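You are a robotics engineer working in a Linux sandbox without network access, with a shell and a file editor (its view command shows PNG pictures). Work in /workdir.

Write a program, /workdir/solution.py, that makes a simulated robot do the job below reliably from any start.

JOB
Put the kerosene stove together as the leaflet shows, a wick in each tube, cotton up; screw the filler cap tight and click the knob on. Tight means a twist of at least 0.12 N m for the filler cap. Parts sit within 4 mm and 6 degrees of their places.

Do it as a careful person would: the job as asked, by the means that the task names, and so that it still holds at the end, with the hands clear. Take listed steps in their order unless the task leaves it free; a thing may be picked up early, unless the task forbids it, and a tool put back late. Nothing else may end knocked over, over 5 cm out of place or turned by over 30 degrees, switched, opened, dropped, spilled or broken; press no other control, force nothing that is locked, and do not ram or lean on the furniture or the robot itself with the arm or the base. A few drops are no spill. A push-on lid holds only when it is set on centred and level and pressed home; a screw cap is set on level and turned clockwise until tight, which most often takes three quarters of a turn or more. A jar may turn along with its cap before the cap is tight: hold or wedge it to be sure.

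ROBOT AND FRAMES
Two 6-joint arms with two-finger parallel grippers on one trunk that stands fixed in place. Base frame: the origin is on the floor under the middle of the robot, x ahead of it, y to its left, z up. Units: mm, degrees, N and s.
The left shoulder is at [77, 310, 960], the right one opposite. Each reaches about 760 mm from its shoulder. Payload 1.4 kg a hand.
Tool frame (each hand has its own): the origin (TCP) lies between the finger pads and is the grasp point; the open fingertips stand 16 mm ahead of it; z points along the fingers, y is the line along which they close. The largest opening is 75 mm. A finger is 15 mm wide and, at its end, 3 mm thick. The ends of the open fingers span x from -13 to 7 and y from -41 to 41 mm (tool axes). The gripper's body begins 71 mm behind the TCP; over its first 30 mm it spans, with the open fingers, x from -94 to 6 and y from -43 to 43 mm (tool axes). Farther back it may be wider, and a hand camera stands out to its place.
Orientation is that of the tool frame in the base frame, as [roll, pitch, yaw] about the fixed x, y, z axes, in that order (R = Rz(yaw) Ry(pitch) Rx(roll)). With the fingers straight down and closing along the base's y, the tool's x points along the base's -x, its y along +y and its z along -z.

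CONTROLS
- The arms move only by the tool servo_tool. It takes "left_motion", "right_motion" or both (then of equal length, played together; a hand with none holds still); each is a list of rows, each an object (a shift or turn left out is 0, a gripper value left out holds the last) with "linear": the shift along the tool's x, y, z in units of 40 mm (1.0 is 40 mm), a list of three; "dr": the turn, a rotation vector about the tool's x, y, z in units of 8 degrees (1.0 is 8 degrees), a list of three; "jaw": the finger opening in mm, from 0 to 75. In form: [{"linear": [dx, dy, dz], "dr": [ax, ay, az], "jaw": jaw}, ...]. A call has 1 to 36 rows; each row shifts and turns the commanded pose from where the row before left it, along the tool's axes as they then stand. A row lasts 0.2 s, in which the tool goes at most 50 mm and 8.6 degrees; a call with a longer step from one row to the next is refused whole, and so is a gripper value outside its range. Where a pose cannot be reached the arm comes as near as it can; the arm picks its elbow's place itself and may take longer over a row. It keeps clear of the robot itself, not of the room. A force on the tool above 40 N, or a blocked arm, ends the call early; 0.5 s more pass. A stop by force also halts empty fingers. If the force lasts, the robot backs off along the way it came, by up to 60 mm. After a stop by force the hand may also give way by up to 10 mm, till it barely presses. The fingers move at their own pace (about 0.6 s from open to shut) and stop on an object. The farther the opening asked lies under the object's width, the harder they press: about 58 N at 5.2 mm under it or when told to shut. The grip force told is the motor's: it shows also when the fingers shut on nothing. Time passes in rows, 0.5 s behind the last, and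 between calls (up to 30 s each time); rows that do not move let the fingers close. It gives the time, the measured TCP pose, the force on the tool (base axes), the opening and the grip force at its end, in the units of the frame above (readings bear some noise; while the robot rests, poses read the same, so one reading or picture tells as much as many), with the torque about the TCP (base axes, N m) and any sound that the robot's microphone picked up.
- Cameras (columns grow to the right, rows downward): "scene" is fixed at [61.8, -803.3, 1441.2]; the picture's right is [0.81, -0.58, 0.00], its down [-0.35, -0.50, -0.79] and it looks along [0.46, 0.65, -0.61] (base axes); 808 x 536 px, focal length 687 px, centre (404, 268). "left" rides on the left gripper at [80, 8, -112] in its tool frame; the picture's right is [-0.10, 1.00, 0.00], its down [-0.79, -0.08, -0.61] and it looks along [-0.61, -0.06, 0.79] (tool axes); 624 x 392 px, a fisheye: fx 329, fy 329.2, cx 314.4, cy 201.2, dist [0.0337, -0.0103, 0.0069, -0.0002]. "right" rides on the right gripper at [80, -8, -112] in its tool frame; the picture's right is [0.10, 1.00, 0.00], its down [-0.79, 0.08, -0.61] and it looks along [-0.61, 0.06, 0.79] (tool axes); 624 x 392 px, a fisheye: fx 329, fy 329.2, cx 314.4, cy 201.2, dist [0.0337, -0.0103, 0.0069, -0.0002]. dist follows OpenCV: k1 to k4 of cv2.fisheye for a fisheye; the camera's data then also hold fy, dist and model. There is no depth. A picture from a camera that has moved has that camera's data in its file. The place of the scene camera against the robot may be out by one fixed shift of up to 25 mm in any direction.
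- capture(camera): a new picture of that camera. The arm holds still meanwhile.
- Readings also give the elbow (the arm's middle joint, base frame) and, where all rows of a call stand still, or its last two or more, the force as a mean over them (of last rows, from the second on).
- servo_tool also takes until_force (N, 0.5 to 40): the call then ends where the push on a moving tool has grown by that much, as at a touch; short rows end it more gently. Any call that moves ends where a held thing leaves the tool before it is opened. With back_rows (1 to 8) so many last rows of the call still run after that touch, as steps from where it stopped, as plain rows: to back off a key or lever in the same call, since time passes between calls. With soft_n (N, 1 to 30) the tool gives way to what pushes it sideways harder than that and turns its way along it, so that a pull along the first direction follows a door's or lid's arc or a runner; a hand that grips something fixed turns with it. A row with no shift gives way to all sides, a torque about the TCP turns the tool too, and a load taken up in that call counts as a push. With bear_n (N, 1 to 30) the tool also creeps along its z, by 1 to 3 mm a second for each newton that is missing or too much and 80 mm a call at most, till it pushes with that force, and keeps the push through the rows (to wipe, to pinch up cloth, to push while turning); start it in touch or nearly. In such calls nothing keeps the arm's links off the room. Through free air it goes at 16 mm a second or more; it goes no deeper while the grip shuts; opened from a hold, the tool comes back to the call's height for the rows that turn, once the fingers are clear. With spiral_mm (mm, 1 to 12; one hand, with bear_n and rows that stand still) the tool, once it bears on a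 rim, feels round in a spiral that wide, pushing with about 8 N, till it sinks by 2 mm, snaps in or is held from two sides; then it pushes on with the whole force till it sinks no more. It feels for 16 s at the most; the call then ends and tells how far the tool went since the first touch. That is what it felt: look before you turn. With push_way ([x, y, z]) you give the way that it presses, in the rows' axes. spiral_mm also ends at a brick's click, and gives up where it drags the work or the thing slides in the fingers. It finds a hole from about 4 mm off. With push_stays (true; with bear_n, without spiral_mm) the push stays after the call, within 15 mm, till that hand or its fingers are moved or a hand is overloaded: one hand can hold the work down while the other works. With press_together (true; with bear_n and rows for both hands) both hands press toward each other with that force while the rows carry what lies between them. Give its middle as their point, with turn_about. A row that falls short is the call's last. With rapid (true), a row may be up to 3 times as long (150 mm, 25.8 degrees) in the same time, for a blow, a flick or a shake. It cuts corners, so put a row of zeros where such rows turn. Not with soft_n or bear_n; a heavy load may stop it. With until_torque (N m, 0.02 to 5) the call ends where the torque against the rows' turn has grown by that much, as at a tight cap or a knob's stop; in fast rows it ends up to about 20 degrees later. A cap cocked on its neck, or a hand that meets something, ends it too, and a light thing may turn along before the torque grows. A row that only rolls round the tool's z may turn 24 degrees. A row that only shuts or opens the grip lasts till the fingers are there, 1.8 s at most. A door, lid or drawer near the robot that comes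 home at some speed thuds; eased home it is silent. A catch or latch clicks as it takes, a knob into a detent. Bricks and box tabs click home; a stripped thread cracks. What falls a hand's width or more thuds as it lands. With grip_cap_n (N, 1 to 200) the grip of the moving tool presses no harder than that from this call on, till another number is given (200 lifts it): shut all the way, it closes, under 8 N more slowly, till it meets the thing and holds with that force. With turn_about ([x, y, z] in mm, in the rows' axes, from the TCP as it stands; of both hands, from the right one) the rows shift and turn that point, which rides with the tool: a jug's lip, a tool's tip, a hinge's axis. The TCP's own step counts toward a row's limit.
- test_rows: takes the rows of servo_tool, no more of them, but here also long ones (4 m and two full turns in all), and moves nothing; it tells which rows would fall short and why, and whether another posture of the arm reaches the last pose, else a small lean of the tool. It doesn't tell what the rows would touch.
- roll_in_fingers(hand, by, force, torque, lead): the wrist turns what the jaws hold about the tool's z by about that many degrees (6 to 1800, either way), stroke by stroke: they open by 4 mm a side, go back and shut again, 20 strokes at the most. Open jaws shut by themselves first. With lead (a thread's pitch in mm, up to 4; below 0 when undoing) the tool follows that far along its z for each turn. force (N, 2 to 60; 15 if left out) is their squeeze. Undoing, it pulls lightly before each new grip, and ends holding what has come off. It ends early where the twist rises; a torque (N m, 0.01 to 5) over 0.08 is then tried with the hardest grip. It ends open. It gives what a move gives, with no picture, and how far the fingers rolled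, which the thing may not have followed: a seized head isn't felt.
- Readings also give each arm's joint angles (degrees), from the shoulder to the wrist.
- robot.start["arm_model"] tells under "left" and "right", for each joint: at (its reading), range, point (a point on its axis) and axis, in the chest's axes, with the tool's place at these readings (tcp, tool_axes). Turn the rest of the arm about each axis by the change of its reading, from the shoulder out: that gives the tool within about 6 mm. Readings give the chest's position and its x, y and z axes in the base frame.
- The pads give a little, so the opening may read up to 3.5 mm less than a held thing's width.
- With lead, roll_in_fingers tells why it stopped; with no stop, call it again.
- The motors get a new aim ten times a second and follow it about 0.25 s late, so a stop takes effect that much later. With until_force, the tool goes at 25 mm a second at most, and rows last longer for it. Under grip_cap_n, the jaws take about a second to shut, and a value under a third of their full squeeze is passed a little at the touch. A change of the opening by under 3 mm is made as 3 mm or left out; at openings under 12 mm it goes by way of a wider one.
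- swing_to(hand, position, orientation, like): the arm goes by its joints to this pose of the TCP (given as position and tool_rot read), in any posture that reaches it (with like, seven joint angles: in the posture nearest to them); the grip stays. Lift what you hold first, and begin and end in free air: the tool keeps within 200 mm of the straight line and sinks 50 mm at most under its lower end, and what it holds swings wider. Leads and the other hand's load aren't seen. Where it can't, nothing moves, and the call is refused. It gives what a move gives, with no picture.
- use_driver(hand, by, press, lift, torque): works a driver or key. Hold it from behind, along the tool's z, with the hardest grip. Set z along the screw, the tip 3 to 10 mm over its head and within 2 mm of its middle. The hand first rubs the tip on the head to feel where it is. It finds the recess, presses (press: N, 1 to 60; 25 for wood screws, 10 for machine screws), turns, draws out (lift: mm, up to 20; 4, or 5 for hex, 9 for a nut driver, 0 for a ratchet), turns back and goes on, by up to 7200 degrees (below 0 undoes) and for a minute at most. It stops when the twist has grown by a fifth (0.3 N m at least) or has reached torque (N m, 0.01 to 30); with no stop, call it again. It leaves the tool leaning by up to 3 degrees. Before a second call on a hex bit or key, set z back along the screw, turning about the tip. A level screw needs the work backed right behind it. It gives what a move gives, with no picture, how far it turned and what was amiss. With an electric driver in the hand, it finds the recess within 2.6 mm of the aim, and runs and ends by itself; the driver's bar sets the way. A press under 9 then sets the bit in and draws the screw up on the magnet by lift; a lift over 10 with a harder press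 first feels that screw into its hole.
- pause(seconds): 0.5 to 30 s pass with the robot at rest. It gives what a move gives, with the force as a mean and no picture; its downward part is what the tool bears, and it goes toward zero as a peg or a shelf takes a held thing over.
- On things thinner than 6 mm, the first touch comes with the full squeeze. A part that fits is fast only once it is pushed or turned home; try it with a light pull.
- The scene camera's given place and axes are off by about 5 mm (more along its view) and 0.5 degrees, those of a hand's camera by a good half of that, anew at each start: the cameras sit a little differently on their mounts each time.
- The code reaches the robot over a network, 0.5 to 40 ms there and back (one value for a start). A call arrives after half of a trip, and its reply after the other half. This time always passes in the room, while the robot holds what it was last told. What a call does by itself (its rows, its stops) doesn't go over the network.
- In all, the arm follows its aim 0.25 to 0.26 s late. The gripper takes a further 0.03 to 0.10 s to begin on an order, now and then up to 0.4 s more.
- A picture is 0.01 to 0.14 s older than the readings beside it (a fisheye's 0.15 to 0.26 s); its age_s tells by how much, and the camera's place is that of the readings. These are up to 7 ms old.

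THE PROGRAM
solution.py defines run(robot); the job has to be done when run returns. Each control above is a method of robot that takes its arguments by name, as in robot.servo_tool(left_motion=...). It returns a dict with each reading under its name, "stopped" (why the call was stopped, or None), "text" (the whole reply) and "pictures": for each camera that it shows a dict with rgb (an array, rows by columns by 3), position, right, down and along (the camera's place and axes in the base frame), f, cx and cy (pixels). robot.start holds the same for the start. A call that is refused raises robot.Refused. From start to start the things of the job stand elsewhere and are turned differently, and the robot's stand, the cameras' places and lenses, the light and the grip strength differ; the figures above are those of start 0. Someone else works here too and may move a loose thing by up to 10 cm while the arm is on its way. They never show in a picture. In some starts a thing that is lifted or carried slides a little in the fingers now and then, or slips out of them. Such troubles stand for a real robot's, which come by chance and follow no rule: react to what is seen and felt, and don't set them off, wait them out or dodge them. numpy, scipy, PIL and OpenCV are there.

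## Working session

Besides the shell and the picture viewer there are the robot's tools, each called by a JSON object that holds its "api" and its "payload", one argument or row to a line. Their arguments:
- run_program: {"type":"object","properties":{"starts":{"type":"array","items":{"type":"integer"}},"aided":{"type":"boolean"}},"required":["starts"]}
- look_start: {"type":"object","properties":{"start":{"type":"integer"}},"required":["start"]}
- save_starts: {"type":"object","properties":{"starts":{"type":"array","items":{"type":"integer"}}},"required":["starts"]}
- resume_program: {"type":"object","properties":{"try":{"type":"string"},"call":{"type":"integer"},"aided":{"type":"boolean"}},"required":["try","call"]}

Start 0 reads:
clock: 0.0
left_position: [270.7, 449.4, 1019.0]
left_tool_rot: [179.1, 0.1, -179.8]
left_force: [0.0, -0.2, 0.8]
left_wrist_torque: [0.0, 0.01, 0.0]
left_gripper_width: 75.0
left_finger_force: 0.1
left_joint angles: [-30.0, 5.2, 0.0, 90.3, 84.0, 90.7, -29.8]
left_elbow: [98.0, 322.1, 1222.8]
right_position: [253.1, -103.8, 1020.2]
right_tool_rot: [-180.0, 0.2, -179.8]
right_force: [0.2, -1.4, -0.2]
right_wrist_torque: [-0.05, 0.0, -0.05]
right_gripper_width: 75.0
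right_finger_force: 0.1
right_joint angles: [39.7, 8.3, 0.0, 86.5, 85.1, 90.1, 39.5]
right_elbow: [105.1, -262.9, 1221.0]
chest position: [0.0, 0.0, 959.9]
chest axes: [[1.0, 0.0, 0.0], [0.0, 1.0, 0.0], [0.0, 0.0, 1.0]]
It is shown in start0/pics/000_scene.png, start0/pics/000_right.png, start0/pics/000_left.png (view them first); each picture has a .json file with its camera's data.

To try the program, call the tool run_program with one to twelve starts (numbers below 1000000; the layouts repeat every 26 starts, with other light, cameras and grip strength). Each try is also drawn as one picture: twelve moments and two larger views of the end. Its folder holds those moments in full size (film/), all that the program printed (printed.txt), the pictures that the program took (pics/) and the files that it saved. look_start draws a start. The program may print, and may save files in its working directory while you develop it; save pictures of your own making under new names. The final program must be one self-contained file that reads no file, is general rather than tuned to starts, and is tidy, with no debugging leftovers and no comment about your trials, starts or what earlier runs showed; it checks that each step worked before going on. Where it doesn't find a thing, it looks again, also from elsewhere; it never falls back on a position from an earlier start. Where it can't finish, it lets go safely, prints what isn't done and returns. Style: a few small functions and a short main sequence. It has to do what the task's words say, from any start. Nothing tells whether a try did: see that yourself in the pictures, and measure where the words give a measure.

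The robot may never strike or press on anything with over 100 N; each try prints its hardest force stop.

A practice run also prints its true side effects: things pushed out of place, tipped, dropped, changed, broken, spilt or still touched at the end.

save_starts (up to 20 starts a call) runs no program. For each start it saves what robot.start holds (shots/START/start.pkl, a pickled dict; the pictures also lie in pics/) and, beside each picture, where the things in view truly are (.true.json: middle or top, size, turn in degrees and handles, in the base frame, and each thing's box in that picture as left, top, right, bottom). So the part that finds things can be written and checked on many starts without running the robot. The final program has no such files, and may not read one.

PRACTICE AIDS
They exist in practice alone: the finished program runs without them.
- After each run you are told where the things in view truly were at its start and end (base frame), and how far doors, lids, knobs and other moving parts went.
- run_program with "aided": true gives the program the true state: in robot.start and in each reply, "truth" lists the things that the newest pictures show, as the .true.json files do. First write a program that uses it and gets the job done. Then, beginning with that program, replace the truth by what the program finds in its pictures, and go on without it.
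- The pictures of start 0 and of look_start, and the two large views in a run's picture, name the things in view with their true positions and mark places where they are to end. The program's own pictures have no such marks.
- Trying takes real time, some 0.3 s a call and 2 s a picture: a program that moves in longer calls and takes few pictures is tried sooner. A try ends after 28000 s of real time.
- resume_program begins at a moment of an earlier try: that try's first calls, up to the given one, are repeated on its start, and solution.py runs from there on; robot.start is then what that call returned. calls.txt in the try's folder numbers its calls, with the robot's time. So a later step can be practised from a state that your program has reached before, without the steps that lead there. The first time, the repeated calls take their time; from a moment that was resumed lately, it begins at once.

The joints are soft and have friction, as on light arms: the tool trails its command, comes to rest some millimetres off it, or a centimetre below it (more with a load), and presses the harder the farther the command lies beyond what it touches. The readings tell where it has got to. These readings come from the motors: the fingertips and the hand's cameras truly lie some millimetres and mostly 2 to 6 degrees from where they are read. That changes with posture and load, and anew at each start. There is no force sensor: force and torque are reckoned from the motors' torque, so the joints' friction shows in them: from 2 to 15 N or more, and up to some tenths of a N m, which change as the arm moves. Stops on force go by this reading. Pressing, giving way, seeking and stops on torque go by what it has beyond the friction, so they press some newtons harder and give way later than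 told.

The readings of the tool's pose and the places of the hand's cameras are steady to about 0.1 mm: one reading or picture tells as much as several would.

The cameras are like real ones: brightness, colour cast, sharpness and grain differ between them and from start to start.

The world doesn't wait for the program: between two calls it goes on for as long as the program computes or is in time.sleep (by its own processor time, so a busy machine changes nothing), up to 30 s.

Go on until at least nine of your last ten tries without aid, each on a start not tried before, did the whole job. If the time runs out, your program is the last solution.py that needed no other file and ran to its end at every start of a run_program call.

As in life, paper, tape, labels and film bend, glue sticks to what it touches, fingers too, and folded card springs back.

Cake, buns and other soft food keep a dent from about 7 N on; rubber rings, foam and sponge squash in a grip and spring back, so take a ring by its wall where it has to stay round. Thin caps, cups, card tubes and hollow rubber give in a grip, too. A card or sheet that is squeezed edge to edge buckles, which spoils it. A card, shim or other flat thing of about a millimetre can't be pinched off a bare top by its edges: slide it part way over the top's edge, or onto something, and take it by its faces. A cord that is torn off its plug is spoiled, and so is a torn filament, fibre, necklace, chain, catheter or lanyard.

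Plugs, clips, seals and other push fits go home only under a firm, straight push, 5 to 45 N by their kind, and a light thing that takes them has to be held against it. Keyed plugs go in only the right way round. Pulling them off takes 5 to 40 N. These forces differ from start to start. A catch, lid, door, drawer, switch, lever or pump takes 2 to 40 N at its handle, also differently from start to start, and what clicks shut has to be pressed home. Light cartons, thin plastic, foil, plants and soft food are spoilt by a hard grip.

```bash
cd /workdir; ls -laR . | head -50; cat start0/pics/*.json; nproc; free -g; python3 -c "import cv2, scipy, numpy; print(cv2.__version__, scipy.__version__, numpy.__version__)"; pip list 2>/dev/null
```

```text
.:
total 16
drwxr-xr-x  4 agent agent 4096 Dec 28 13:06 .
drwxr-xr-x 22 root  root  4096 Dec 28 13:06 ..
drwxr-xr-x  2 agent agent 4096 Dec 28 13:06 pics
drwxr-xr-x  3 agent agent 4096 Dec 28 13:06 start0

./pics:
total 8
drwxr-xr-x 2 agent agent 4096 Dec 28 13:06 .
drwxr-xr-x 4 agent agent 4096 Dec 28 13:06 ..

./start0:
total 12
drwxr-xr-x 3 agent agent 4096 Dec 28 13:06 .
drwxr-xr-x 4 agent agent 4096 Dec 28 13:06 ..
drwxr-xr-x 2 agent agent 4096 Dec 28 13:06 pics

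./start0/pics:
total 1364
drwxr-xr-x 2 agent agent   4096 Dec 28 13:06 .
drwxr-xr-x 3 agent agent   4096 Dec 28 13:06 ..
-rw-r--r-- 1 agent agent    274 Jan  1  1970 000_left.json
-rw-r--r-- 1 agent agent 346693 Jan  1  1970 000_left.png
-rw-r--r-- 1 agent agent    274 Jan  1  1970 000_right.json
-rw-r--r-- 1 agent agent 352012 Jan  1  1970 000_right.png
-rw-r--r-- 1 agent agent    195 Jan  1  1970 000_scene.json
-rw-r--r-- 1 agent agent 673362 Jan  1  1970 000_scene.png
{"position": [191.6, 454.5, 1130.2], "right": [0.0948, 0.9954, 0.0153], "down": [0.7863, -0.0842, 0.6121], "along": [0.6105, -0.0461, -0.7907], "f": 329.0, "cx": 314.4, "cy": 201.2, "fy": 329.2, "dist": [0.0337, -0.0103, 0.0069, -0.0002], "model": "fisheye", "age_s": 0.227}{"position": [172.8, -112.3, 1132.1], "right": [-0.1008, 0.9949, -0.001], "down": [0.7847, 0.0801, 0.6147], "along": [0.6116, 0.0611, -0.7888], "f": 329.0, "cx": 314.4, "cy": 201.2, "fy": 329.2, "dist": [0.0337, -0.0103, 0.0069, -0.0002], "model": "fisheye", "age_s": 0.221}{"position": [61.8, -803.3, 1441.2], "right": [0.8138, -0.5812, 0.0], "down": [-0.3538, -0.4953, -0.7934], "along": [0.4611, 0.6457, -0.6087], "f": 687.3, "cx": 404.0, "cy": 268.0, "age_s": 0.03}2
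               total        used        free      shared  buff/cache   available
Mem:               3           0           3           0           0           3
Swap:              0           0           0
4.12.0 1.16.1 2.3.5
```

View /workdir/start0/pics/000_scene.png

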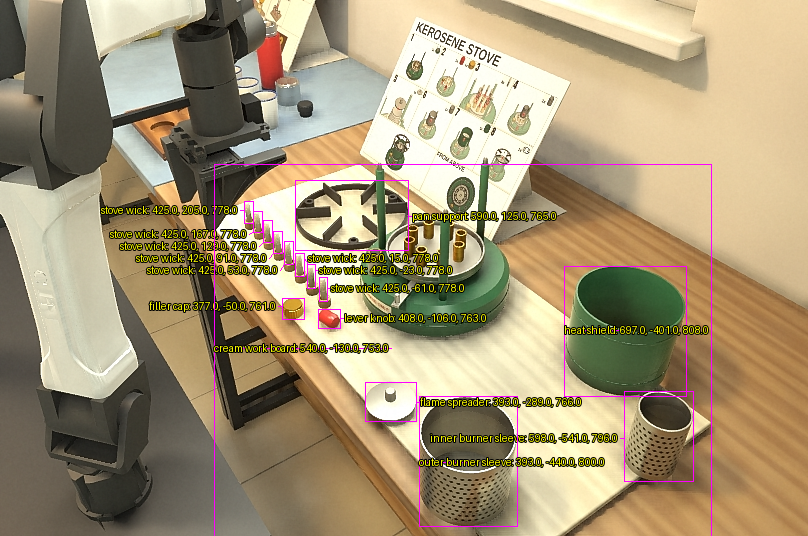

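View /workdir/start0/pics/000_right.png

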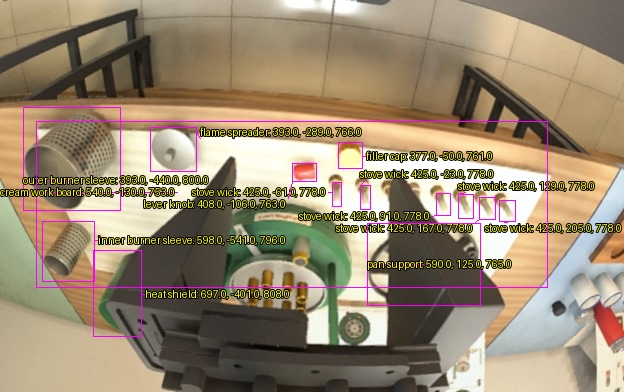

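View /workdir/start0/pics/000_left.png

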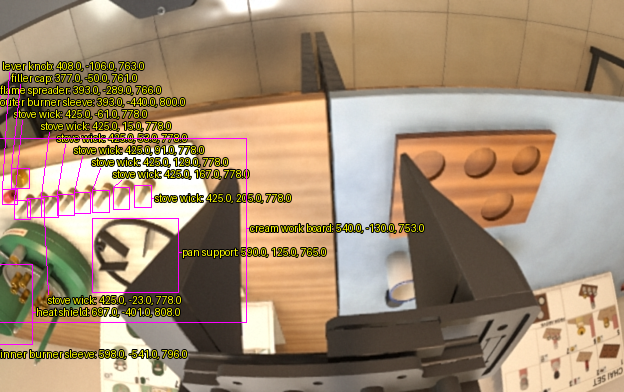

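{"api": "save_starts", "payload": {
  "starts": [0,1,2,3,4,5,6,7,8,9,10,11,12,13,14,15,16,17,18,19]
}}

```text
shots/0: start.pkl, pics/000_scene.true.json, pics/000_right.true.json, pics/000_left.true.json
shots/1: start.pkl, pics/000_scene.true.json, pics/000_right.true.json, pics/000_left.true.json
shots/2: start.pkl, pics/000_scene.true.json, pics/000_right.true.json, pics/000_left.true.json
shots/3: start.pkl, pics/000_scene.true.json, pics/000_right.true.json, pics/000_left.true.json
shots/4: start.pkl, pics/000_scene.true.json, pics/000_right.true.json, pics/000_left.true.json
shots/5: start.pkl, pics/000_scene.true.json, pics/000_right.true.json, pics/000_left.true.json
shots/6: start.pkl, pics/000_scene.true.json, pics/000_right.true.json, pics/000_left.true.json
shots/7: start.pkl, pics/000_scene.true.json, pics/000_right.true.json, pics/000_left.true.json
shots/8: start.pkl, pics/000_scene.true.json, pics/000_right.true.json, pics/000_left.true.json
shots/9: start.pkl, pics/000_scene.true.json, pics/000_right.true.json, pics/000_left.true.json
shots/10: start.pkl, pics/000_scene.true.json, pics/000_right.true.json, pics/000_left.true.json
shots/11: start.pkl, pics/000_scene.true.json, pics/000_right.true.json, pics/000_left.true.json
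shots/12: start.pkl, pics/000_scene.true.json, pics/000_right.true.json, pics/000_left.true.json
shots/13: start.pkl, pics/000_scene.true.json, pics/000_right.true.json, pics/000_left.true.json
shots/14: start.pkl, pics/000_scene.true.json, pics/000_right.true.json, pics/000_left.true.json
shots/15: start.pkl, pics/000_scene.true.json, pics/000_right.true.json, pics/000_left.true.json
shots/16: start.pkl, pics/000_scene.true.json, pics/000_right.true.json, pics/000_left.true.json
shots/17: start.pkl, pics/000_scene.true.json, pics/000_right.true.json, pics/000_left.true.json
shots/18: start.pkl, pics/000_scene.true.json, pics/000_right.true.json, pics/000_left.true.json
shots/19: start.pkl, pics/000_scene.true.json, pics/000_right.true.json, pics/000_left.true.json
```

{"api": "save_starts", "payload": {
  "starts": [20,21,22,23,24,25]
}}

```text
shots/20: start.pkl, pics/000_scene.true.json, pics/000_right.true.json, pics/000_left.true.json
shots/21: start.pkl, pics/000_scene.true.json, pics/000_right.true.json, pics/000_left.true.json
shots/22: start.pkl, pics/000_scene.true.json, pics/000_right.true.json, pics/000_left.true.json
shots/23: start.pkl, pics/000_scene.true.json, pics/000_right.true.json, pics/000_left.true.json
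shots/24: start.pkl, pics/000_scene.true.json, pics/000_right.true.json, pics/000_left.true.json
shots/25: start.pkl, pics/000_scene.true.json, pics/000_right.true.json, pics/000_left.true.json
```

```bash
cd /workdir; ls -la shots/0 shots/0/pics; cat shots/0/pics/000_scene.true.json; python3 -c "
import pickle
d=pickle.load(open('shots/0/start.pkl','rb'))
for k,v in d.items():
    if k=='pictures':
        for c,p in v.items(): print(c,{a:(b if a!='rgb' else b.shape) for a,b in p.items()})
    else: print(k,':',v)
"
```

```text
shots/0:
total 2720
drwxr-xr-x  3 agent agent    4096 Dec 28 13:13 .
drwxr-xr-x 28 agent agent    4096 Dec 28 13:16 ..
drwxr-xr-x  2 agent agent    4096 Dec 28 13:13 pics
-rw-r--r--  1 agent agent 2771758 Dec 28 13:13 start.pkl

shots/0/pics:
total 1356
drwxr-xr-x 2 agent agent   4096 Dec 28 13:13 .
drwxr-xr-x 3 agent agent   4096 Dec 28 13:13 ..
-rw-r--r-- 1 agent agent    274 Jan  1  1970 000_left.json
-rw-r--r-- 1 agent agent 328260 Jan  1  1970 000_left.png
-rw-r--r-- 1 agent agent   2754 Jan  1  1970 000_left.true.json
-rw-r--r-- 1 agent agent    274 Jan  1  1970 000_right.json
-rw-r--r-- 1 agent agent 340972 Jan  1  1970 000_right.png
-rw-r--r-- 1 agent agent   2709 Jan  1  1970 000_right.true.json
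-rw-r--r-- 1 agent agent    195 Jan  1  1970 000_scene.json
-rw-r--r-- 1 agent agent 678705 Jan  1  1970 000_scene.png
-rw-r--r-- 1 agent agent   2772 Jan  1  1970 000_scene.true.json
{"time_s": 0.0, "things": [{"name": "stove wick", "centre": [425.0, 205.0, 778.0], "size": [10.0, 10.0, 52.0], "yaw": -90.0, "tilt": 0, "foot_top_z": [752.0, 804.0], "box": [244, 201, 253, 223]}, {"name": "stove wick", "centre": [425.0, 167.0, 778.0], "size": [10.0, 10.0, 52.0], "yaw": -90.0, "tilt": 0, "foot_top_z": [752.0, 804.0], "box": [253, 211, 262, 232]}, {"name": "stove wick", "centre": [425.0, 129.0, 778.0], "size": [10.0, 10.0, 52.0], "yaw": -90.0, "tilt": 0, "foot_top_z": [752.0, 804.0], "box": [263, 220, 272, 242]}, {"name": "stove wick", "centre": [425.0, 91.0, 778.0], "size": [10.0, 10.0, 52.0], "yaw": -90.0, "tilt": 0, "foot_top_z": [752.0, 804.0], "box": [273, 231, 282, 253]}, {"name": "stove wick", "centre": [425.0, 53.0, 778.0], "size": [10.0, 10.0, 52.0], "yaw": -90.0, "tilt": 0, "foot_top_z": [752.0, 804.0], "box": [284, 241, 293, 264]}, {"name": "stove wick", "centre": [425.0, 15.0, 778.0], "size": [10.0, 10.0, 52.0], "yaw": -90.0, "tilt": 0, "foot_top_z": [752.0, 804.0], "box": [295, 253, 304, 276]}, {"name": "stove wick", "centre": [425.0, -23.0, 778.0], "size": [10.0, 10.0, 52.0], "yaw": -90.0, "tilt": 0, "foot_top_z": [752.0, 804.0], "box": [307, 264, 315, 288]}, {"name": "stove wick", "centre": [425.0, -61.0, 778.0], "size": [10.0, 10.0, 52.0], "yaw": -90.0, "tilt": 0, "foot_top_z": [752.0, 804.0], "box": [319, 277, 327, 301]}, {"name": "inner burner sleeve", "centre": [598.0, -541.0, 796.0], "size": [60.0, 60.0, 88.0], "yaw": 82.0, "tilt": 0, "foot_top_z": [752.0, 840.0], "box": [624, 391, 693, 481]}, {"name": "outer burner sleeve", "centre": [393.0, -440.0, 800.0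], "size": [105.0, 105.0, 96.0], "yaw": -47.0, "tilt": 0, "foot_top_z": [752.0, 848.0], "box": [419, 396, 517, 526]}, {"name": "heat shield", "centre": [697.0, -401.0, 808.0], "size": [139.0, 139.0, 112.0], "yaw": 84.0, "tilt": 0, "foot_top_z": [752.0, 864.0], "box": [564, 266, 686, 396]}, {"name": "flame spreader", "centre": [393.0, -289.0, 766.0], "size": [66.0, 66.0, 28.0], "yaw": -89.0, "tilt": 0, "foot_top_z": [752.0, 780.0], "box": [365, 382, 416, 421]}, {"name": "pan support", "centre": [590.0, 125.0, 765.0], "size": [206.0, 203.0, 26.0], "yaw": -90.0, "tilt": 0, "foot_top_z": [752.0, 778.0], "box": [295, 180, 408, 250]}, {"name": "filler cap", "centre": [377.0, -50.0, 761.0], "size": [30.0, 30.0, 18.0], "yaw": -49.0, "tilt": 0, "foot_top_z": [752.0, 770.0], "box": [282, 298, 304, 319]}, {"name": "lever knob", "centre": [408.0, -106.0, 763.0], "size": [23.0, 23.0, 29.0], "yaw": 103.0, "tilt": 89, "foot_top_z": [751.0, 775.0], "box": [318, 309, 340, 328]}, {"name": "cream work board", "centre": [540.0, -130.0, 753.0], "size": [840.0, 340.0, 26.0], "yaw": -90.0, "tilt": 0, "foot_top_z": [740.0, 766.0], "box": [214, 164, 711, 536]}]}stopped : None
text : clock: 0.0
left_position: [270.7, 449.4, 1019.0]
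left_tool_rot: [179.1, 0.1, -179.8]
left_force: [0.0, -0.2, 0.8]
left_wrist_torque: [0.0, 0.01, 0.0]
left_gripper_width: 75.0
left_finger_force: 0.1
left_joint angles: [-30.0, 5.2, 0.0, 90.3, 84.0, 90.7, -29.8]
left_elbow: [98.0, 322.1, 1222.8]
right_position: [253.1, -103.8, 1020.2]
right_tool_rot: [-180.0, 0.2, -179.8]
right_force: [0.2, -1.4, -0.2]
right_wrist_torque: [-0.05, 0.0, -0.05]
right_gripper_width: 75.0
right_finger_force: 0.1
right_joint angles: [39.7, 8.3, 0.0, 86.5, 85.1, 90.1, 39.5]
right_elbow: [105.1, -262.9, 1221.0]
chest position: [0.0, 0.0, 959.9]
chest axes: [[1.0, 0.0, 0.0], [0.0, 1.0, 0.0], [0.0, 0.0, 1.0]]
clock : 0.0
left_position : [270.7, 449.4, 1019.0]
left_tool_rot : [179.1, 0.1, -179.8]
left_force : [0.0, -0.2, 0.8]
left_wrist_torque : [0.0, 0.01, 0.0]
left_gripper_width : 75.0
left_finger_force : 0.1
left_joint angles : [-30.0, 5.2, 0.0, 90.3, 84.0, 90.7, -29.8]
left_elbow : [98.0, 322.1, 1222.8]
right_position : [253.1, -103.8, 1020.2]
right_tool_rot : [-180.0, 0.2, -179.8]
right_force : [0.2, -1.4, -0.2]
right_wrist_torque : [-0.05, 0.0, -0.05]
right_gripper_width : 75.0
right_finger_force : 0.1
right_joint angles : [39.7, 8.3, 0.0, 86.5, 85.1, 90.1, 39.5]
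right_elbow : [105.1, -262.9, 1221.0]
chest position : [0.0, 0.0, 959.9]
chest axes : [[1.0, 0.0, 0.0], [0.0, 1.0, 0.0], [0.0, 0.0, 1.0]]
scene {'position': array([  61.8, -803.3, 1441.2]), 'right': array([ 0.8138, -0.5812,  0.    ]), 'down': array([-0.3538, -0.4953, -0.7934]), 'along': array([ 0.4611,  0.6457, -0.6087]), 'f': 687.3, 'cx': 404.0, 'cy': 268.0, 'age_s': 0.03, 'rgb': (536, 808, 3)}
right {'position': array([ 172.8, -112.3, 1132.1]), 'right': array([-0.1008,  0.9949, -0.001 ]), 'down': array([0.7847, 0.0801, 0.6147]), 'along': array([ 0.6116,  0.0611, -0.7888]), 'f': 329.0, 'cx': 314.4, 'cy': 201.2, 'fy': 329.2, 'dist': array([ 0.0337, -0.0103,  0.0069, -0.0002]), 'model': 'fisheye', 'age_s': 0.221, 'rgb': (392, 624, 3)}
left {'position': array([ 191.6,  454.5, 1130.2]), 'right': array([0.0948, 0.9954, 0.0153]), 'down': array([ 0.7863, -0.0842,  0.6121]), 'along': array([ 0.6105, -0.0461, -0.7907]), 'f': 329.0, 'cx': 314.4, 'cy': 201.2, 'fy': 329.2, 'dist': array([ 0.0337, -0.0103,  0.0069, -0.0002]), 'model': 'fisheye', 'age_s': 0.227, 'rgb': (392, 624, 3)}
arm_model : {'left': {'at': [-30.0, 5.17, 0.0, 90.27, 84.02, 90.7, -29.82], 'range': [[-148.0, 173.0], [-88.0, 118.0], [0.0, 0.0], [2.0, 175.0], [-88.0, 88.0], [2.0, 178.0], [-118.0, 118.0]], 'point': [[60.0, 300.0, -40.9], [77.3, 310.0, 0.0], [77.3, 310.0, 0.0], [98.0, 321.9, 262.9], [314.1, 446.7, 299.4], [348.9, 466.8, 225.8], [314.8, 447.6, 190.1]], 'axis': [[0.0, 0.0, -1.0], [-0.5, 0.866, 0.0], [0.0, 0.0, 0.0], [-0.5, 0.866, 0.0], [-0.5, 0.866, 0.0], [0.866, 0.5, 0.0093], [-0.002, -0.0152, 0.9999]], 'slides': [False, False, False, False, False, False, False], 'tcp': [271.0, 449.4, 59.0], 'tool_axes': [[-1.0, -0.0032, -0.002], [-0.0032, 0.9999, 0.0152], [0.002, 0.0152, -0.9999]]}, 'right': {'at': [39.7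, 8.29, 0.0, 86.45, 85.11, 90.13, 39.49], 'range': [[-148.0, 173.0], [-88.0, 118.0], [0.0, 0.0], [2.0, 175.0], [-88.0, 88.0], [2.0, 178.0], [-118.0, 118.0]], 'point': [[60.0, -300.0, -40.9], [75.4, -287.2, 0.0], [75.4, -287.2, 0.0], [104.7, -262.9, 261.2], [296.4, -103.7, 300.7], [326.9, -78.4, 226.8], [296.6, -103.7, 191.4]], 'axis': [[0.0, 0.0, 1.0], [-0.6388, 0.7694, 0.0], [0.0, 0.0, 0.0], [-0.6388, 0.7694, 0.0], [-0.6388, 0.7694, 0.0], [-0.7694, -0.6388, -0.0025], [0.0034, -0.0002, -1.0]], 'slides': [False, False, False, False, False, False, False], 'tcp': [253.1, -103.8, 60.3], 'tool_axes': [[-1.0, -0.0036, -0.0034], [-0.0036, 1.0, -0.0002], [0.0034, -0.0002, -1.0]]}}
```

```bash
cd /workdir; cat > tools.py <<'E'
import json,pickle,numpy as np,cv2
from PIL import Image
def crop(path,box,scale,out):
    im=Image.open(path).crop(box); im=im.resize((int(im.width*scale),int(im.height*scale)),Image.BICUBIC); im.save(out)
def sheet(paths,cols,out,scale=1.0,labels=None):
    ims=[cv2.imread(p) if isinstance(p,str) else p for p in paths]
    ims=[cv2.resize(i,None,fx=scale,fy=scale,interpolation=cv2.INTER_AREA if scale<1 else cv2.INTER_CUBIC) for i in ims]
    h=max(i.shape[0] for i in ims); w=max(i.shape[1] for i in ims)
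    rows=(len(ims)+cols-1)//cols
    S=np.zeros((rows*h,cols*w,3),np.uint8)
    for k,i in enumerate(ims):
        if labels: 
            i=i.copy(); cv2.putText(i,str(labels[k]),(3,14),cv2.FONT_HERSHEY_SIMPLEX,0.5,(255,0,255),1,cv2.LINE_AA)
        S[(k//cols)*h:(k//cols)*h+i.shape[0],(k%cols)*w:(k%cols)*w+i.shape[1]]=i
    cv2.imwrite(out,S)
E
mkdir -p v; python3 -c "
from tools import *
crop('shots/0/pics/000_scene.png',(350,10,590,250),4.5,'v/a.png')
crop('shots/0/pics/000_scene.png',(230,150,530,350),4.5,'v/b.png')
sheet([f'shots/{i}/pics/000_scene.png' for i in range(12)],3,'v/c.png',0.75,list(range(12)))
for s in range(26):
    t=json.load(open(f'shots/{s}/pics/000_scene.true.json'))['things']
    d=pickle.load(open(f'shots/{s}/start.pkl','rb'))
    print(s,d['pictures']['scene']['position'],d['left_position'],d['right_position'],d['chest position'])
    w=[x['centre'] for x in t if x['name']=='stove wick']
    print('   wicks',len(w),w[0],w[-1])
    print('   ',' | '.join(f\"{x['name'].split()[0]} {[int(c) for c in x['centre']]} {[int(c) for c in x['size']]} {int(x['yaw'])}\" for x in t if x['name']!='stove wick'))
"
```

```text
0 [  61.8 -803.3 1441.2] [270.7, 449.4, 1019.0] [253.1, -103.8, 1020.2] [0.0, 0.0, 959.9]
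   wicks 8 [425.0, 205.0, 778.0] [425.0, -61.0, 778.0]
    inner [598, -541, 796] [60, 60, 88] 82 | outer [393, -440, 800] [105, 105, 96] -47 | heat [697, -401, 808] [139, 139, 112] 84 | flame [393, -289, 766] [66, 66, 28] -89 | pan [590, 125, 765] [206, 203, 26] -90 | filler [377, -50, 761] [30, 30, 18] -49 | lever [408, -106, 763] [23, 23, 29] 103 | cream [540, -130, 753] [840, 340, 26] -90
1 [  79.5 1080.8 1562.3] [268.1, 289.7, 996.0] [271.5, -20.5, 997.3] [0.2, -0.0, 960.1]
   wicks 8 [325.0, 355.0, 778.0] [325.0, 89.0, 778.0]
    inner [470, -387, 796] [60, 60, 88] -61 | outer [302, -267, 800] [105, 105, 96] 145 | heat [519, -216, 808] [139, 139, 112] 8 | flame [273, -78, 766] [66, 66, 28] 5 | pan [470, 357, 765] [206, 203, 26] -4 | filler [297, 50, 761] [30, 30, 18] 55 | lever [272, 163, 763] [23, 23, 29] -6 | stove [483, 20, 855] [230, 234, 207] -90
2 [-141.4  960.8 2160.4] [290.0, 161.6, 1026.8] [288.6, -424.9, 994.5] [-0.1, 0.1, 960.2]
   wicks 8 [375.0, 305.0, 778.0] [375.0, 39.0, 778.0]
    inner [422, -442, 796] [60, 60, 88] 32 | outer [405, -315, 800] [105, 105, 96] -90 | heat [648, -264, 808] [139, 139, 112] -26 | flame [355, -199, 766] [66, 66, 28] 56 | pan [530, 242, 765] [206, 203, 26] -167 | filler [327, 177, 761] [30, 30, 18] 69 | lever [363, -43, 763] [23, 23, 29] 88 | cream [490, -30, 753] [840, 340, 26] -90
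3 [ -38.2  -57.6 2084.1] [315.9, 235.5, 997.4] [269.1, -45.4, 996.8] [0.1, 0.0, 960.1]
   wicks 8 [375.0, 305.0, 778.0] [375.0, 39.0, 778.0]
    inner [539, -438, 796] [60, 60, 88] -87 | outer [397, -347, 800] [105, 105, 96] 85 | heat [672, -257, 807] [139, 139, 112] -150 | flame [440, -197, 766] [66, 66, 28] -81 | pan [567, 278, 765] [206, 203, 26] 13 | filler [331, -34, 761] [30, 30, 18] -13 | lever [293, -221, 754] [23, 23, 29] -180 | cream [490, -30, 753] [840, 340, 26] -90
4 [ 276.1 -981.2 1412.3] [270.8, 41.1, 997.4] [317.4, -230.5, 1023.1] [-0.0, 0.1, 959.9]
   wicks 8 [325.0, 155.0, 778.0] [325.0, -111.0, 778.0]
    inner [557, -532, 796] [60, 60, 88] -143 | outer [343, -435, 800] [105, 105, 96] -147 | heat [593, -382, 808] [139, 139, 112] -94 | flame [386, -594, 766] [66, 66, 28] -53 | pan [503, 73, 765] [206, 203, 26] -90 | filler [288, -133, 761] [30, 30, 18] -118 | lever [286, -297, 763] [23, 23, 29] -40 | stove [483, -180, 855] [230, 234, 207] -90
5 [   -1.7 -1119.1  1611. ] [300.9, 143.8, 997.6] [264.7, -69.6, 997.1] [0.1, 0.0, 959.9]
   wicks 8 [375.0, 255.0, 778.0] [375.0, -11.0, 778.0]
    inner [653, -245, 796] [60, 60, 88] 84 | outer [340, -362, 800] [105, 105, 96] 86 | heat [624, -414, 808] [139, 139, 112] 179 | flame [479, -263, 766] [66, 66, 28] -46 | pan [537, 259, 765] [206, 203, 26] -173 | filler [331, -228, 761] [30, 30, 18] 127 | lever [418, 91, 763] [23, 23, 29] 80 | cream [490, -80, 753] [840, 340, 26] -90
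6 [ 152.   761.6 1475.3] [311.6, 242.5, 996.7] [267.8, -57.7, 996.7] [-0.0, 0.2, 959.9]
   wicks 8 [275.0, 305.0, 778.0] [275.0, 39.0, 778.0]
    inner [498, -418, 796] [60, 60, 88] 84 | outer [356, -341, 800] [105, 105, 96] 177 | heat [506, -230, 808] [139, 139, 112] 178 | flame [243, -178, 766] [66, 66, 28] 43 | pan [457, 293, 765] [206, 203, 26] 85 | filler [229, 76, 761] [30, 30, 18] 121 | lever [245, -47, 763] [23, 23, 29] -85 | stove [433, -30, 855] [230, 234, 207] -90
7 [ -63.   997.6 1547.9] [292.0, 161.1, 997.2] [261.3, -81.5, 996.9] [-0.1, -0.1, 960.0]
   wicks 8 [375.0, 305.0, 778.0] [375.0, 39.0, 778.0]
    inner [333, -208, 796] [60, 60, 88] -162 | outer [547, -424, 800] [105, 105, 96] 66 | heat [565, -250, 808] [139, 139, 112] -90 | flame [420, -195, 766] [66, 66, 28] -90 | pan [522, 309, 765] [206, 203, 26] -102 | filler [304, 181, 749] [30, 30, 18] -32 | lever [390, -389, 763] [23, 23, 29] -23 | cream [490, -30, 753] [840, 340, 26] -90
8 [    4.  -1091.   1590.1] [318.5, 231.8, 997.1] [269.2, -43.2, 997.6] [0.1, 0.0, 960.1]
   wicks 8 [325.0, 305.0, 778.0] [325.0, 39.0, 778.0]
    inner [385, -442, 796] [60, 60, 88] 26 | outer [335, -311, 800] [105, 105, 96] 28 | heat [593, -283, 808] [139, 139, 112] -169 | flame [274, -177, 766] [66, 66, 28] 61 | pan [507, 285, 765] [206, 203, 26] 155 | filler [280, 113, 761] [30, 30, 18] 163 | lever [323, 2, 763] [23, 23, 29] -49 | stove [483, -30, 855] [230, 234, 207] -90
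9 [ 268.5  509.5 1732.9] [272.1, 446.5, 996.2] [251.1, -476.1, 996.2] [-0.0, 0.1, 959.9]
   wicks 8 [375.0, 205.0, 778.0] [375.0, -61.0, 778.0]
    inner [557, -616, 770] [60, 60, 88] -175 | outer [397, -483, 800] [105, 105, 96] 162 | heat [573, -367, 808] [139, 139, 112] 25 | flame [420, -295, 766] [66, 66, 28] -90 | pan [553, 164, 765] [206, 203, 26] -117 | filler [325, -105, 761] [30, 30, 18] 123 | lever [302, 64, 751] [23, 23, 29] -175 | chai [430, 690, 749] [260, 180, 18] -90
10 [ 144.5  531.4 1701.5] [270.3, 449.8, 1026.9] [250.8, -471.3, 1020.1] [-0.1, 0.1, 960.0]
   wicks 8 [425.0, 205.0, 778.0] [425.0, -61.0, 778.0]
    inner [531, -429, 796] [60, 60, 88] -60 | outer [410, -426, 800] [105, 105, 96] 167 | heat [702, -394, 808] [139, 139, 112] -154 | flame [470, -295, 766] [66, 66, 28] -90 | pan [590, 125, 765] [206, 203, 26] -90 | filler [384, -185, 761] [30, 30, 18] -44 | lever [395, -266, 763] [23, 23, 29] 180 | chai [480, 690, 749] [260, 180, 18] -90
11 [ 192.5 -727.7 1571.9] [325.5, 221.4, 996.9] [264.7, -63.6, 997.4] [-0.1, -0.1, 960.0]
   wicks 8 [275.0, 255.0, 778.0] [275.0, -11.0, 778.0]
    inner [430, -449, 796] [60, 60, 88] 88 | outer [246, -403, 800] [105, 105, 96] 10 | heat [529, -294, 808] [139, 139, 112] -104 | flame [246, -249, 766] [66, 66, 28] 150 | pan [446, 277, 765] [206, 203, 26] 15 | filler [247, -114, 761] [30, 30, 18] -123 | lever [360, -313, 763] [23, 23, 29] -87 | stove [433, -80, 855] [230, 234, 207] -90
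12 [-227.5 1156.6 2117.6] [273.6, 354.0, 996.7] [273.2, -16.4, 996.8] [0.1, 0.1, 960.0]
   wicks 8 [275.0, 355.0, 778.0] [275.0, 89.0, 778.0]
    inner [322, -363, 796] [60, 60, 88] -33 | outer [250, -223, 800] [105, 105, 96] -30 | heat [435, -203, 808] [139, 139, 112] 93 | flame [224, 32, 766] [66, 66, 28] -88 | pan [422, 369, 765] [206, 203, 26] -168 | filler [205, 114, 755] [30, 30, 18] 96 | lever [237, -102, 763] [23, 23, 29] -68 | stove [433, 20, 855] [230, 234, 207] -90
13 [ 8.0000e-01 -1.0335e+03  1.6989e+03] [331.1, 213.9, 997.2] [270.8, -34.6, 996.6] [-0.1, -0.1, 960.0]
   wicks 8 [325.0, 305.0, 778.0] [325.0, 39.0, 778.0]
    inner [523, -437, 796] [60, 60, 88] -38 | outer [355, -315, 800] [105, 105, 96] -90 | heat [548, -258, 808] [139, 139, 112] 84 | flame [301, -195, 766] [66, 66, 28] -163 | pan [509, 241, 765] [206, 203, 26] -178 | filler [259, -7, 755] [30, 30, 18] 31 | lever [397, -449, 763] [23, 23, 29] 63 | stove [483, -30, 855] [230, 234, 207] -90
14 [ 112.   699.4 1490.3] [248.7, 113.4, 1025.1] [266.1, -65.1, 997.0] [-0.0, 0.0, 960.2]
   wicks 8 [275.0, 255.0, 778.0] [275.0, -11.0, 778.0]
    inner [354, -477, 796] [60, 60, 88] -163 | outer [340, -358, 800] [105, 105, 96] -175 | heat [506, -406, 808] [139, 139, 112] 123 | flame [320, -245, 766] [66, 66, 28] -90 | pan [471, 163, 765] [206, 203, 26] -177 | filler [205, -349, 749] [30, 30, 18] -37 | lever [242, -204, 763] [23, 23, 29] -163 | stove [433, -80, 855] [230, 234, 207] -90
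15 [ -45.7 -906.5 1332.4] [309.2, 117.0, 997.7] [296.7, -151.6, 997.1] [-0.2, 0.1, 960.0]
   wicks 8 [325.0, 205.0, 778.0] [325.0, -61.0, 778.0]
    inner [428, -540, 796] [60, 60, 88] 99 | outer [377, -365, 800] [105, 105, 96] -94 | heat [515, -350, 808] [139, 139, 112] -90 | flame [302, -225, 766] [66, 66, 28] 10 | pan [541, 196, 765] [206, 203, 26] 89 | filler [399, 33, 761] [30, 30, 18] -161 | lever [246, -322, 751] [23, 23, 29] 121 | stove [483, -130, 855] [230, 234, 207] -90
16 [  80.6  582.5 1455.2] [309.2, 247.3, 997.0] [265.0, -53.4, 998.4] [0.0, -0.2, 960.0]
   wicks 8 [325.0, 305.0, 778.0] [325.0, 39.0, 778.0]
    inner [485, -446, 796] [60, 60, 88] -155 | outer [323, -320, 800] [105, 105, 96] 72 | heat [621, -280, 807] [139, 139, 112] -143 | flame [370, -195, 766] [66, 66, 28] -90 | pan [492, 250, 765] [206, 203, 26] -93 | filler [257, 118, 755] [30, 30, 18] -155 | lever [320, -16, 763] [23, 23, 29] 44 | cream [440, -30, 753] [840, 340, 26] -90
17 [  31.3  970.2 1675. ] [300.0, 255.1, 997.0] [298.2, -398.5, 995.0] [-0.1, -0.1, 959.8]
   wicks 8 [375.0, 355.0, 778.0] [375.0, 89.0, 778.0]
    inner [548, -351, 796] [60, 60, 88] 60 | outer [365, -283, 800] [105, 105, 96] 126 | heat [656, -196, 808] [139, 139, 112] -97 | flame [420, -145, 766] [66, 66, 28] -90 | pan [523, 293, 765] [206, 203, 26] -100 | filler [302, 123, 749] [30, 30, 18] -144 | lever [323, -91, 763] [23, 23, 29] 85 | cream [490, 20, 753] [840, 340, 26] -90
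18 [ 327.7  621.4 1663.9] [252.2, 470.7, 1025.0] [262.9, -71.0, 997.5] [0.0, 0.2, 960.0]
   wicks 8 [425.0, 255.0, 778.0] [425.0, -11.0, 778.0]
    inner [504, -490, 796] [60, 60, 88] 109 | outer [391, -401, 800] [105, 105, 96] -7 | heat [672, -406, 808] [139, 139, 112] 23 | flame [470, -245, 766] [66, 66, 28] -90 | pan [609, 202, 765] [206, 203, 26] -17 | filler [354, -311, 749] [30, 30, 18] 7 | lever [431, -155, 763] [23, 23, 29] 163 | cream [540, -80, 753] [840, 340, 26] -90
19 [ 171.3  957.  1724.5] [243.2, 122.8, 1031.4] [261.6, -79.9, 996.8] [-0.1, 0.0, 959.9]
   wicks 8 [275.0, 255.0, 778.0] [275.0, -11.0, 778.0]
    inner [470, -450, 796] [60, 60, 88] 115 | outer [259, -317, 800] [105, 105, 96] 152 | heat [544, -304, 808] [139, 139, 112] 84 | flame [291, -471, 766] [66, 66, 28] 16 | pan [430, 229, 765] [206, 203, 26] -4 | filler [410, -293, 761] [30, 30, 18] 140 | lever [231, -49, 763] [23, 23, 29] -96 | stove [433, -80, 855] [230, 234, 207] -90
20 [ 334.8  730.1 1481.4] [295.1, 154.2, 996.9] [264.8, -68.9, 996.6] [-0.1, -0.2, 960.1]
   wicks 8 [375.0, 305.0, 778.0] [375.0, 39.0, 778.0]
    inner [565, -409, 796] [60, 60, 88] 59 | outer [349, -342, 800] [105, 105, 96] 80 | heat [516, -248, 808] [139, 139, 112] -73 | flame [334, -198, 766] [66, 66, 28] -159 | pan [570, 222, 765] [206, 203, 26] -84 | filler [329, -48, 761] [30, 30, 18] 122 | lever [337, -119, 763] [23, 23, 29] 147 | cream [490, -30, 753] [840, 340, 26] -90
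21 [  79.8 -772.6 1553. ] [263.0, 77.2, 997.3] [290.7, -158.9, 996.9] [-0.1, 0.0, 960.2]
   wicks 8 [325.0, 205.0, 778.0] [325.0, -61.0, 778.0]
    inner [498, -486, 796] [60, 60, 88] -74 | outer [296, -453, 800] [105, 105, 96] -13 | heat [515, -350, 808] [139, 139, 112] -90 | flame [305, -332, 766] [66, 66, 28] -83 | pan [490, 199, 765] [206, 203, 26] 180 | filler [399, -418, 761] [30, 30, 18] 75 | lever [385, -300, 763] [23, 23, 29] 149 | stove [483, -130, 855] [230, 234, 207] -90
22 [ 303.9 -732.7 1712.1] [293.9, 158.0, 997.2] [274.6, -446.1, 1015.6] [0.0, -0.0, 959.9]
   wicks 8 [425.0, 255.0, 778.0] [425.0, -11.0, 778.0]
    inner [593, -573, 769] [60, 60, 88] -173 | outer [455, -365, 800] [105, 105, 96] -90 | heat [665, -315, 808] [139, 139, 112] 139 | flame [470, -245, 766] [66, 66, 28] -90 | pan [552, 250, 765] [206, 203, 26] -178 | filler [414, -135, 761] [30, 30, 18] -179 | lever [351, -347, 751] [23, 23, 29] 33 | cream [540, -80, 753] [840, 340, 26] -90
23 [ 200.5  686.2 1475.9] [270.3, 38.4, 997.7] [311.7, -240.5, 996.9] [-0.0, -0.0, 959.9]
   wicks 8 [325.0, 155.0, 778.0] [325.0, -111.0, 778.0]
    inner [495, -569, 796] [60, 60, 88] 162 | outer [294, -475, 800] [105, 105, 96] 19 | heat [573, -406, 808] [139, 139, 112] -120 | flame [409, -354, 766] [66, 66, 28] 1 | pan [490, 108, 765] [206, 203, 26] 127 | filler [281, -95, 761] [30, 30, 18] -24 | lever [327, -239, 763] [23, 23, 29] 127 | stove [483, -180, 855] [230, 234, 207] -90
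24 [ 132.3  855.4 1830.7] [300.7, 142.1, 997.0] [269.4, -450.7, 995.7] [-0.0, -0.1, 960.1]
   wicks 8 [325.0, 255.0, 778.0] [325.0, -11.0, 778.0]
    inner [514, -565, 769] [60, 60, 88] 6 | outer [388, -462, 800] [105, 105, 96] 18 | heat [584, -330, 808] [139, 139, 112] -79 | flame [307, -149, 766] [66, 66, 28] 171 | pan [450, 236, 765] [206, 203, 26] 91 | filler [258, 7, 755] [30, 30, 18] 114 | lever [246, -74, 754] [23, 23, 29] 176 | stove [483, -80, 855] [230, 234, 207] -90
25 [ -14.3 1250.9 1841.4] [262.0, 80.0, 997.3] [241.9, -484.9, 995.7] [0.1, -0.1, 959.9]
   wicks 8 [275.0, 205.0, 778.0] [275.0, -61.0, 778.0]
    inner [434, -611, 769] [60, 60, 88] 1 | outer [282, -483, 800] [105, 105, 96] -27 | heat [484, -402, 808] [139, 139, 112] 15 | flame [320, -295, 766] [66, 66, 28] -90 | pan [424, 107, 765] [206, 203, 26] 1 | filler [233, 48, 761] [30, 30, 18] 169 | lever [245, -103, 763] [23, 23, 29] 86 | stove [433, -130, 855] [230, 234, 207] -90
```

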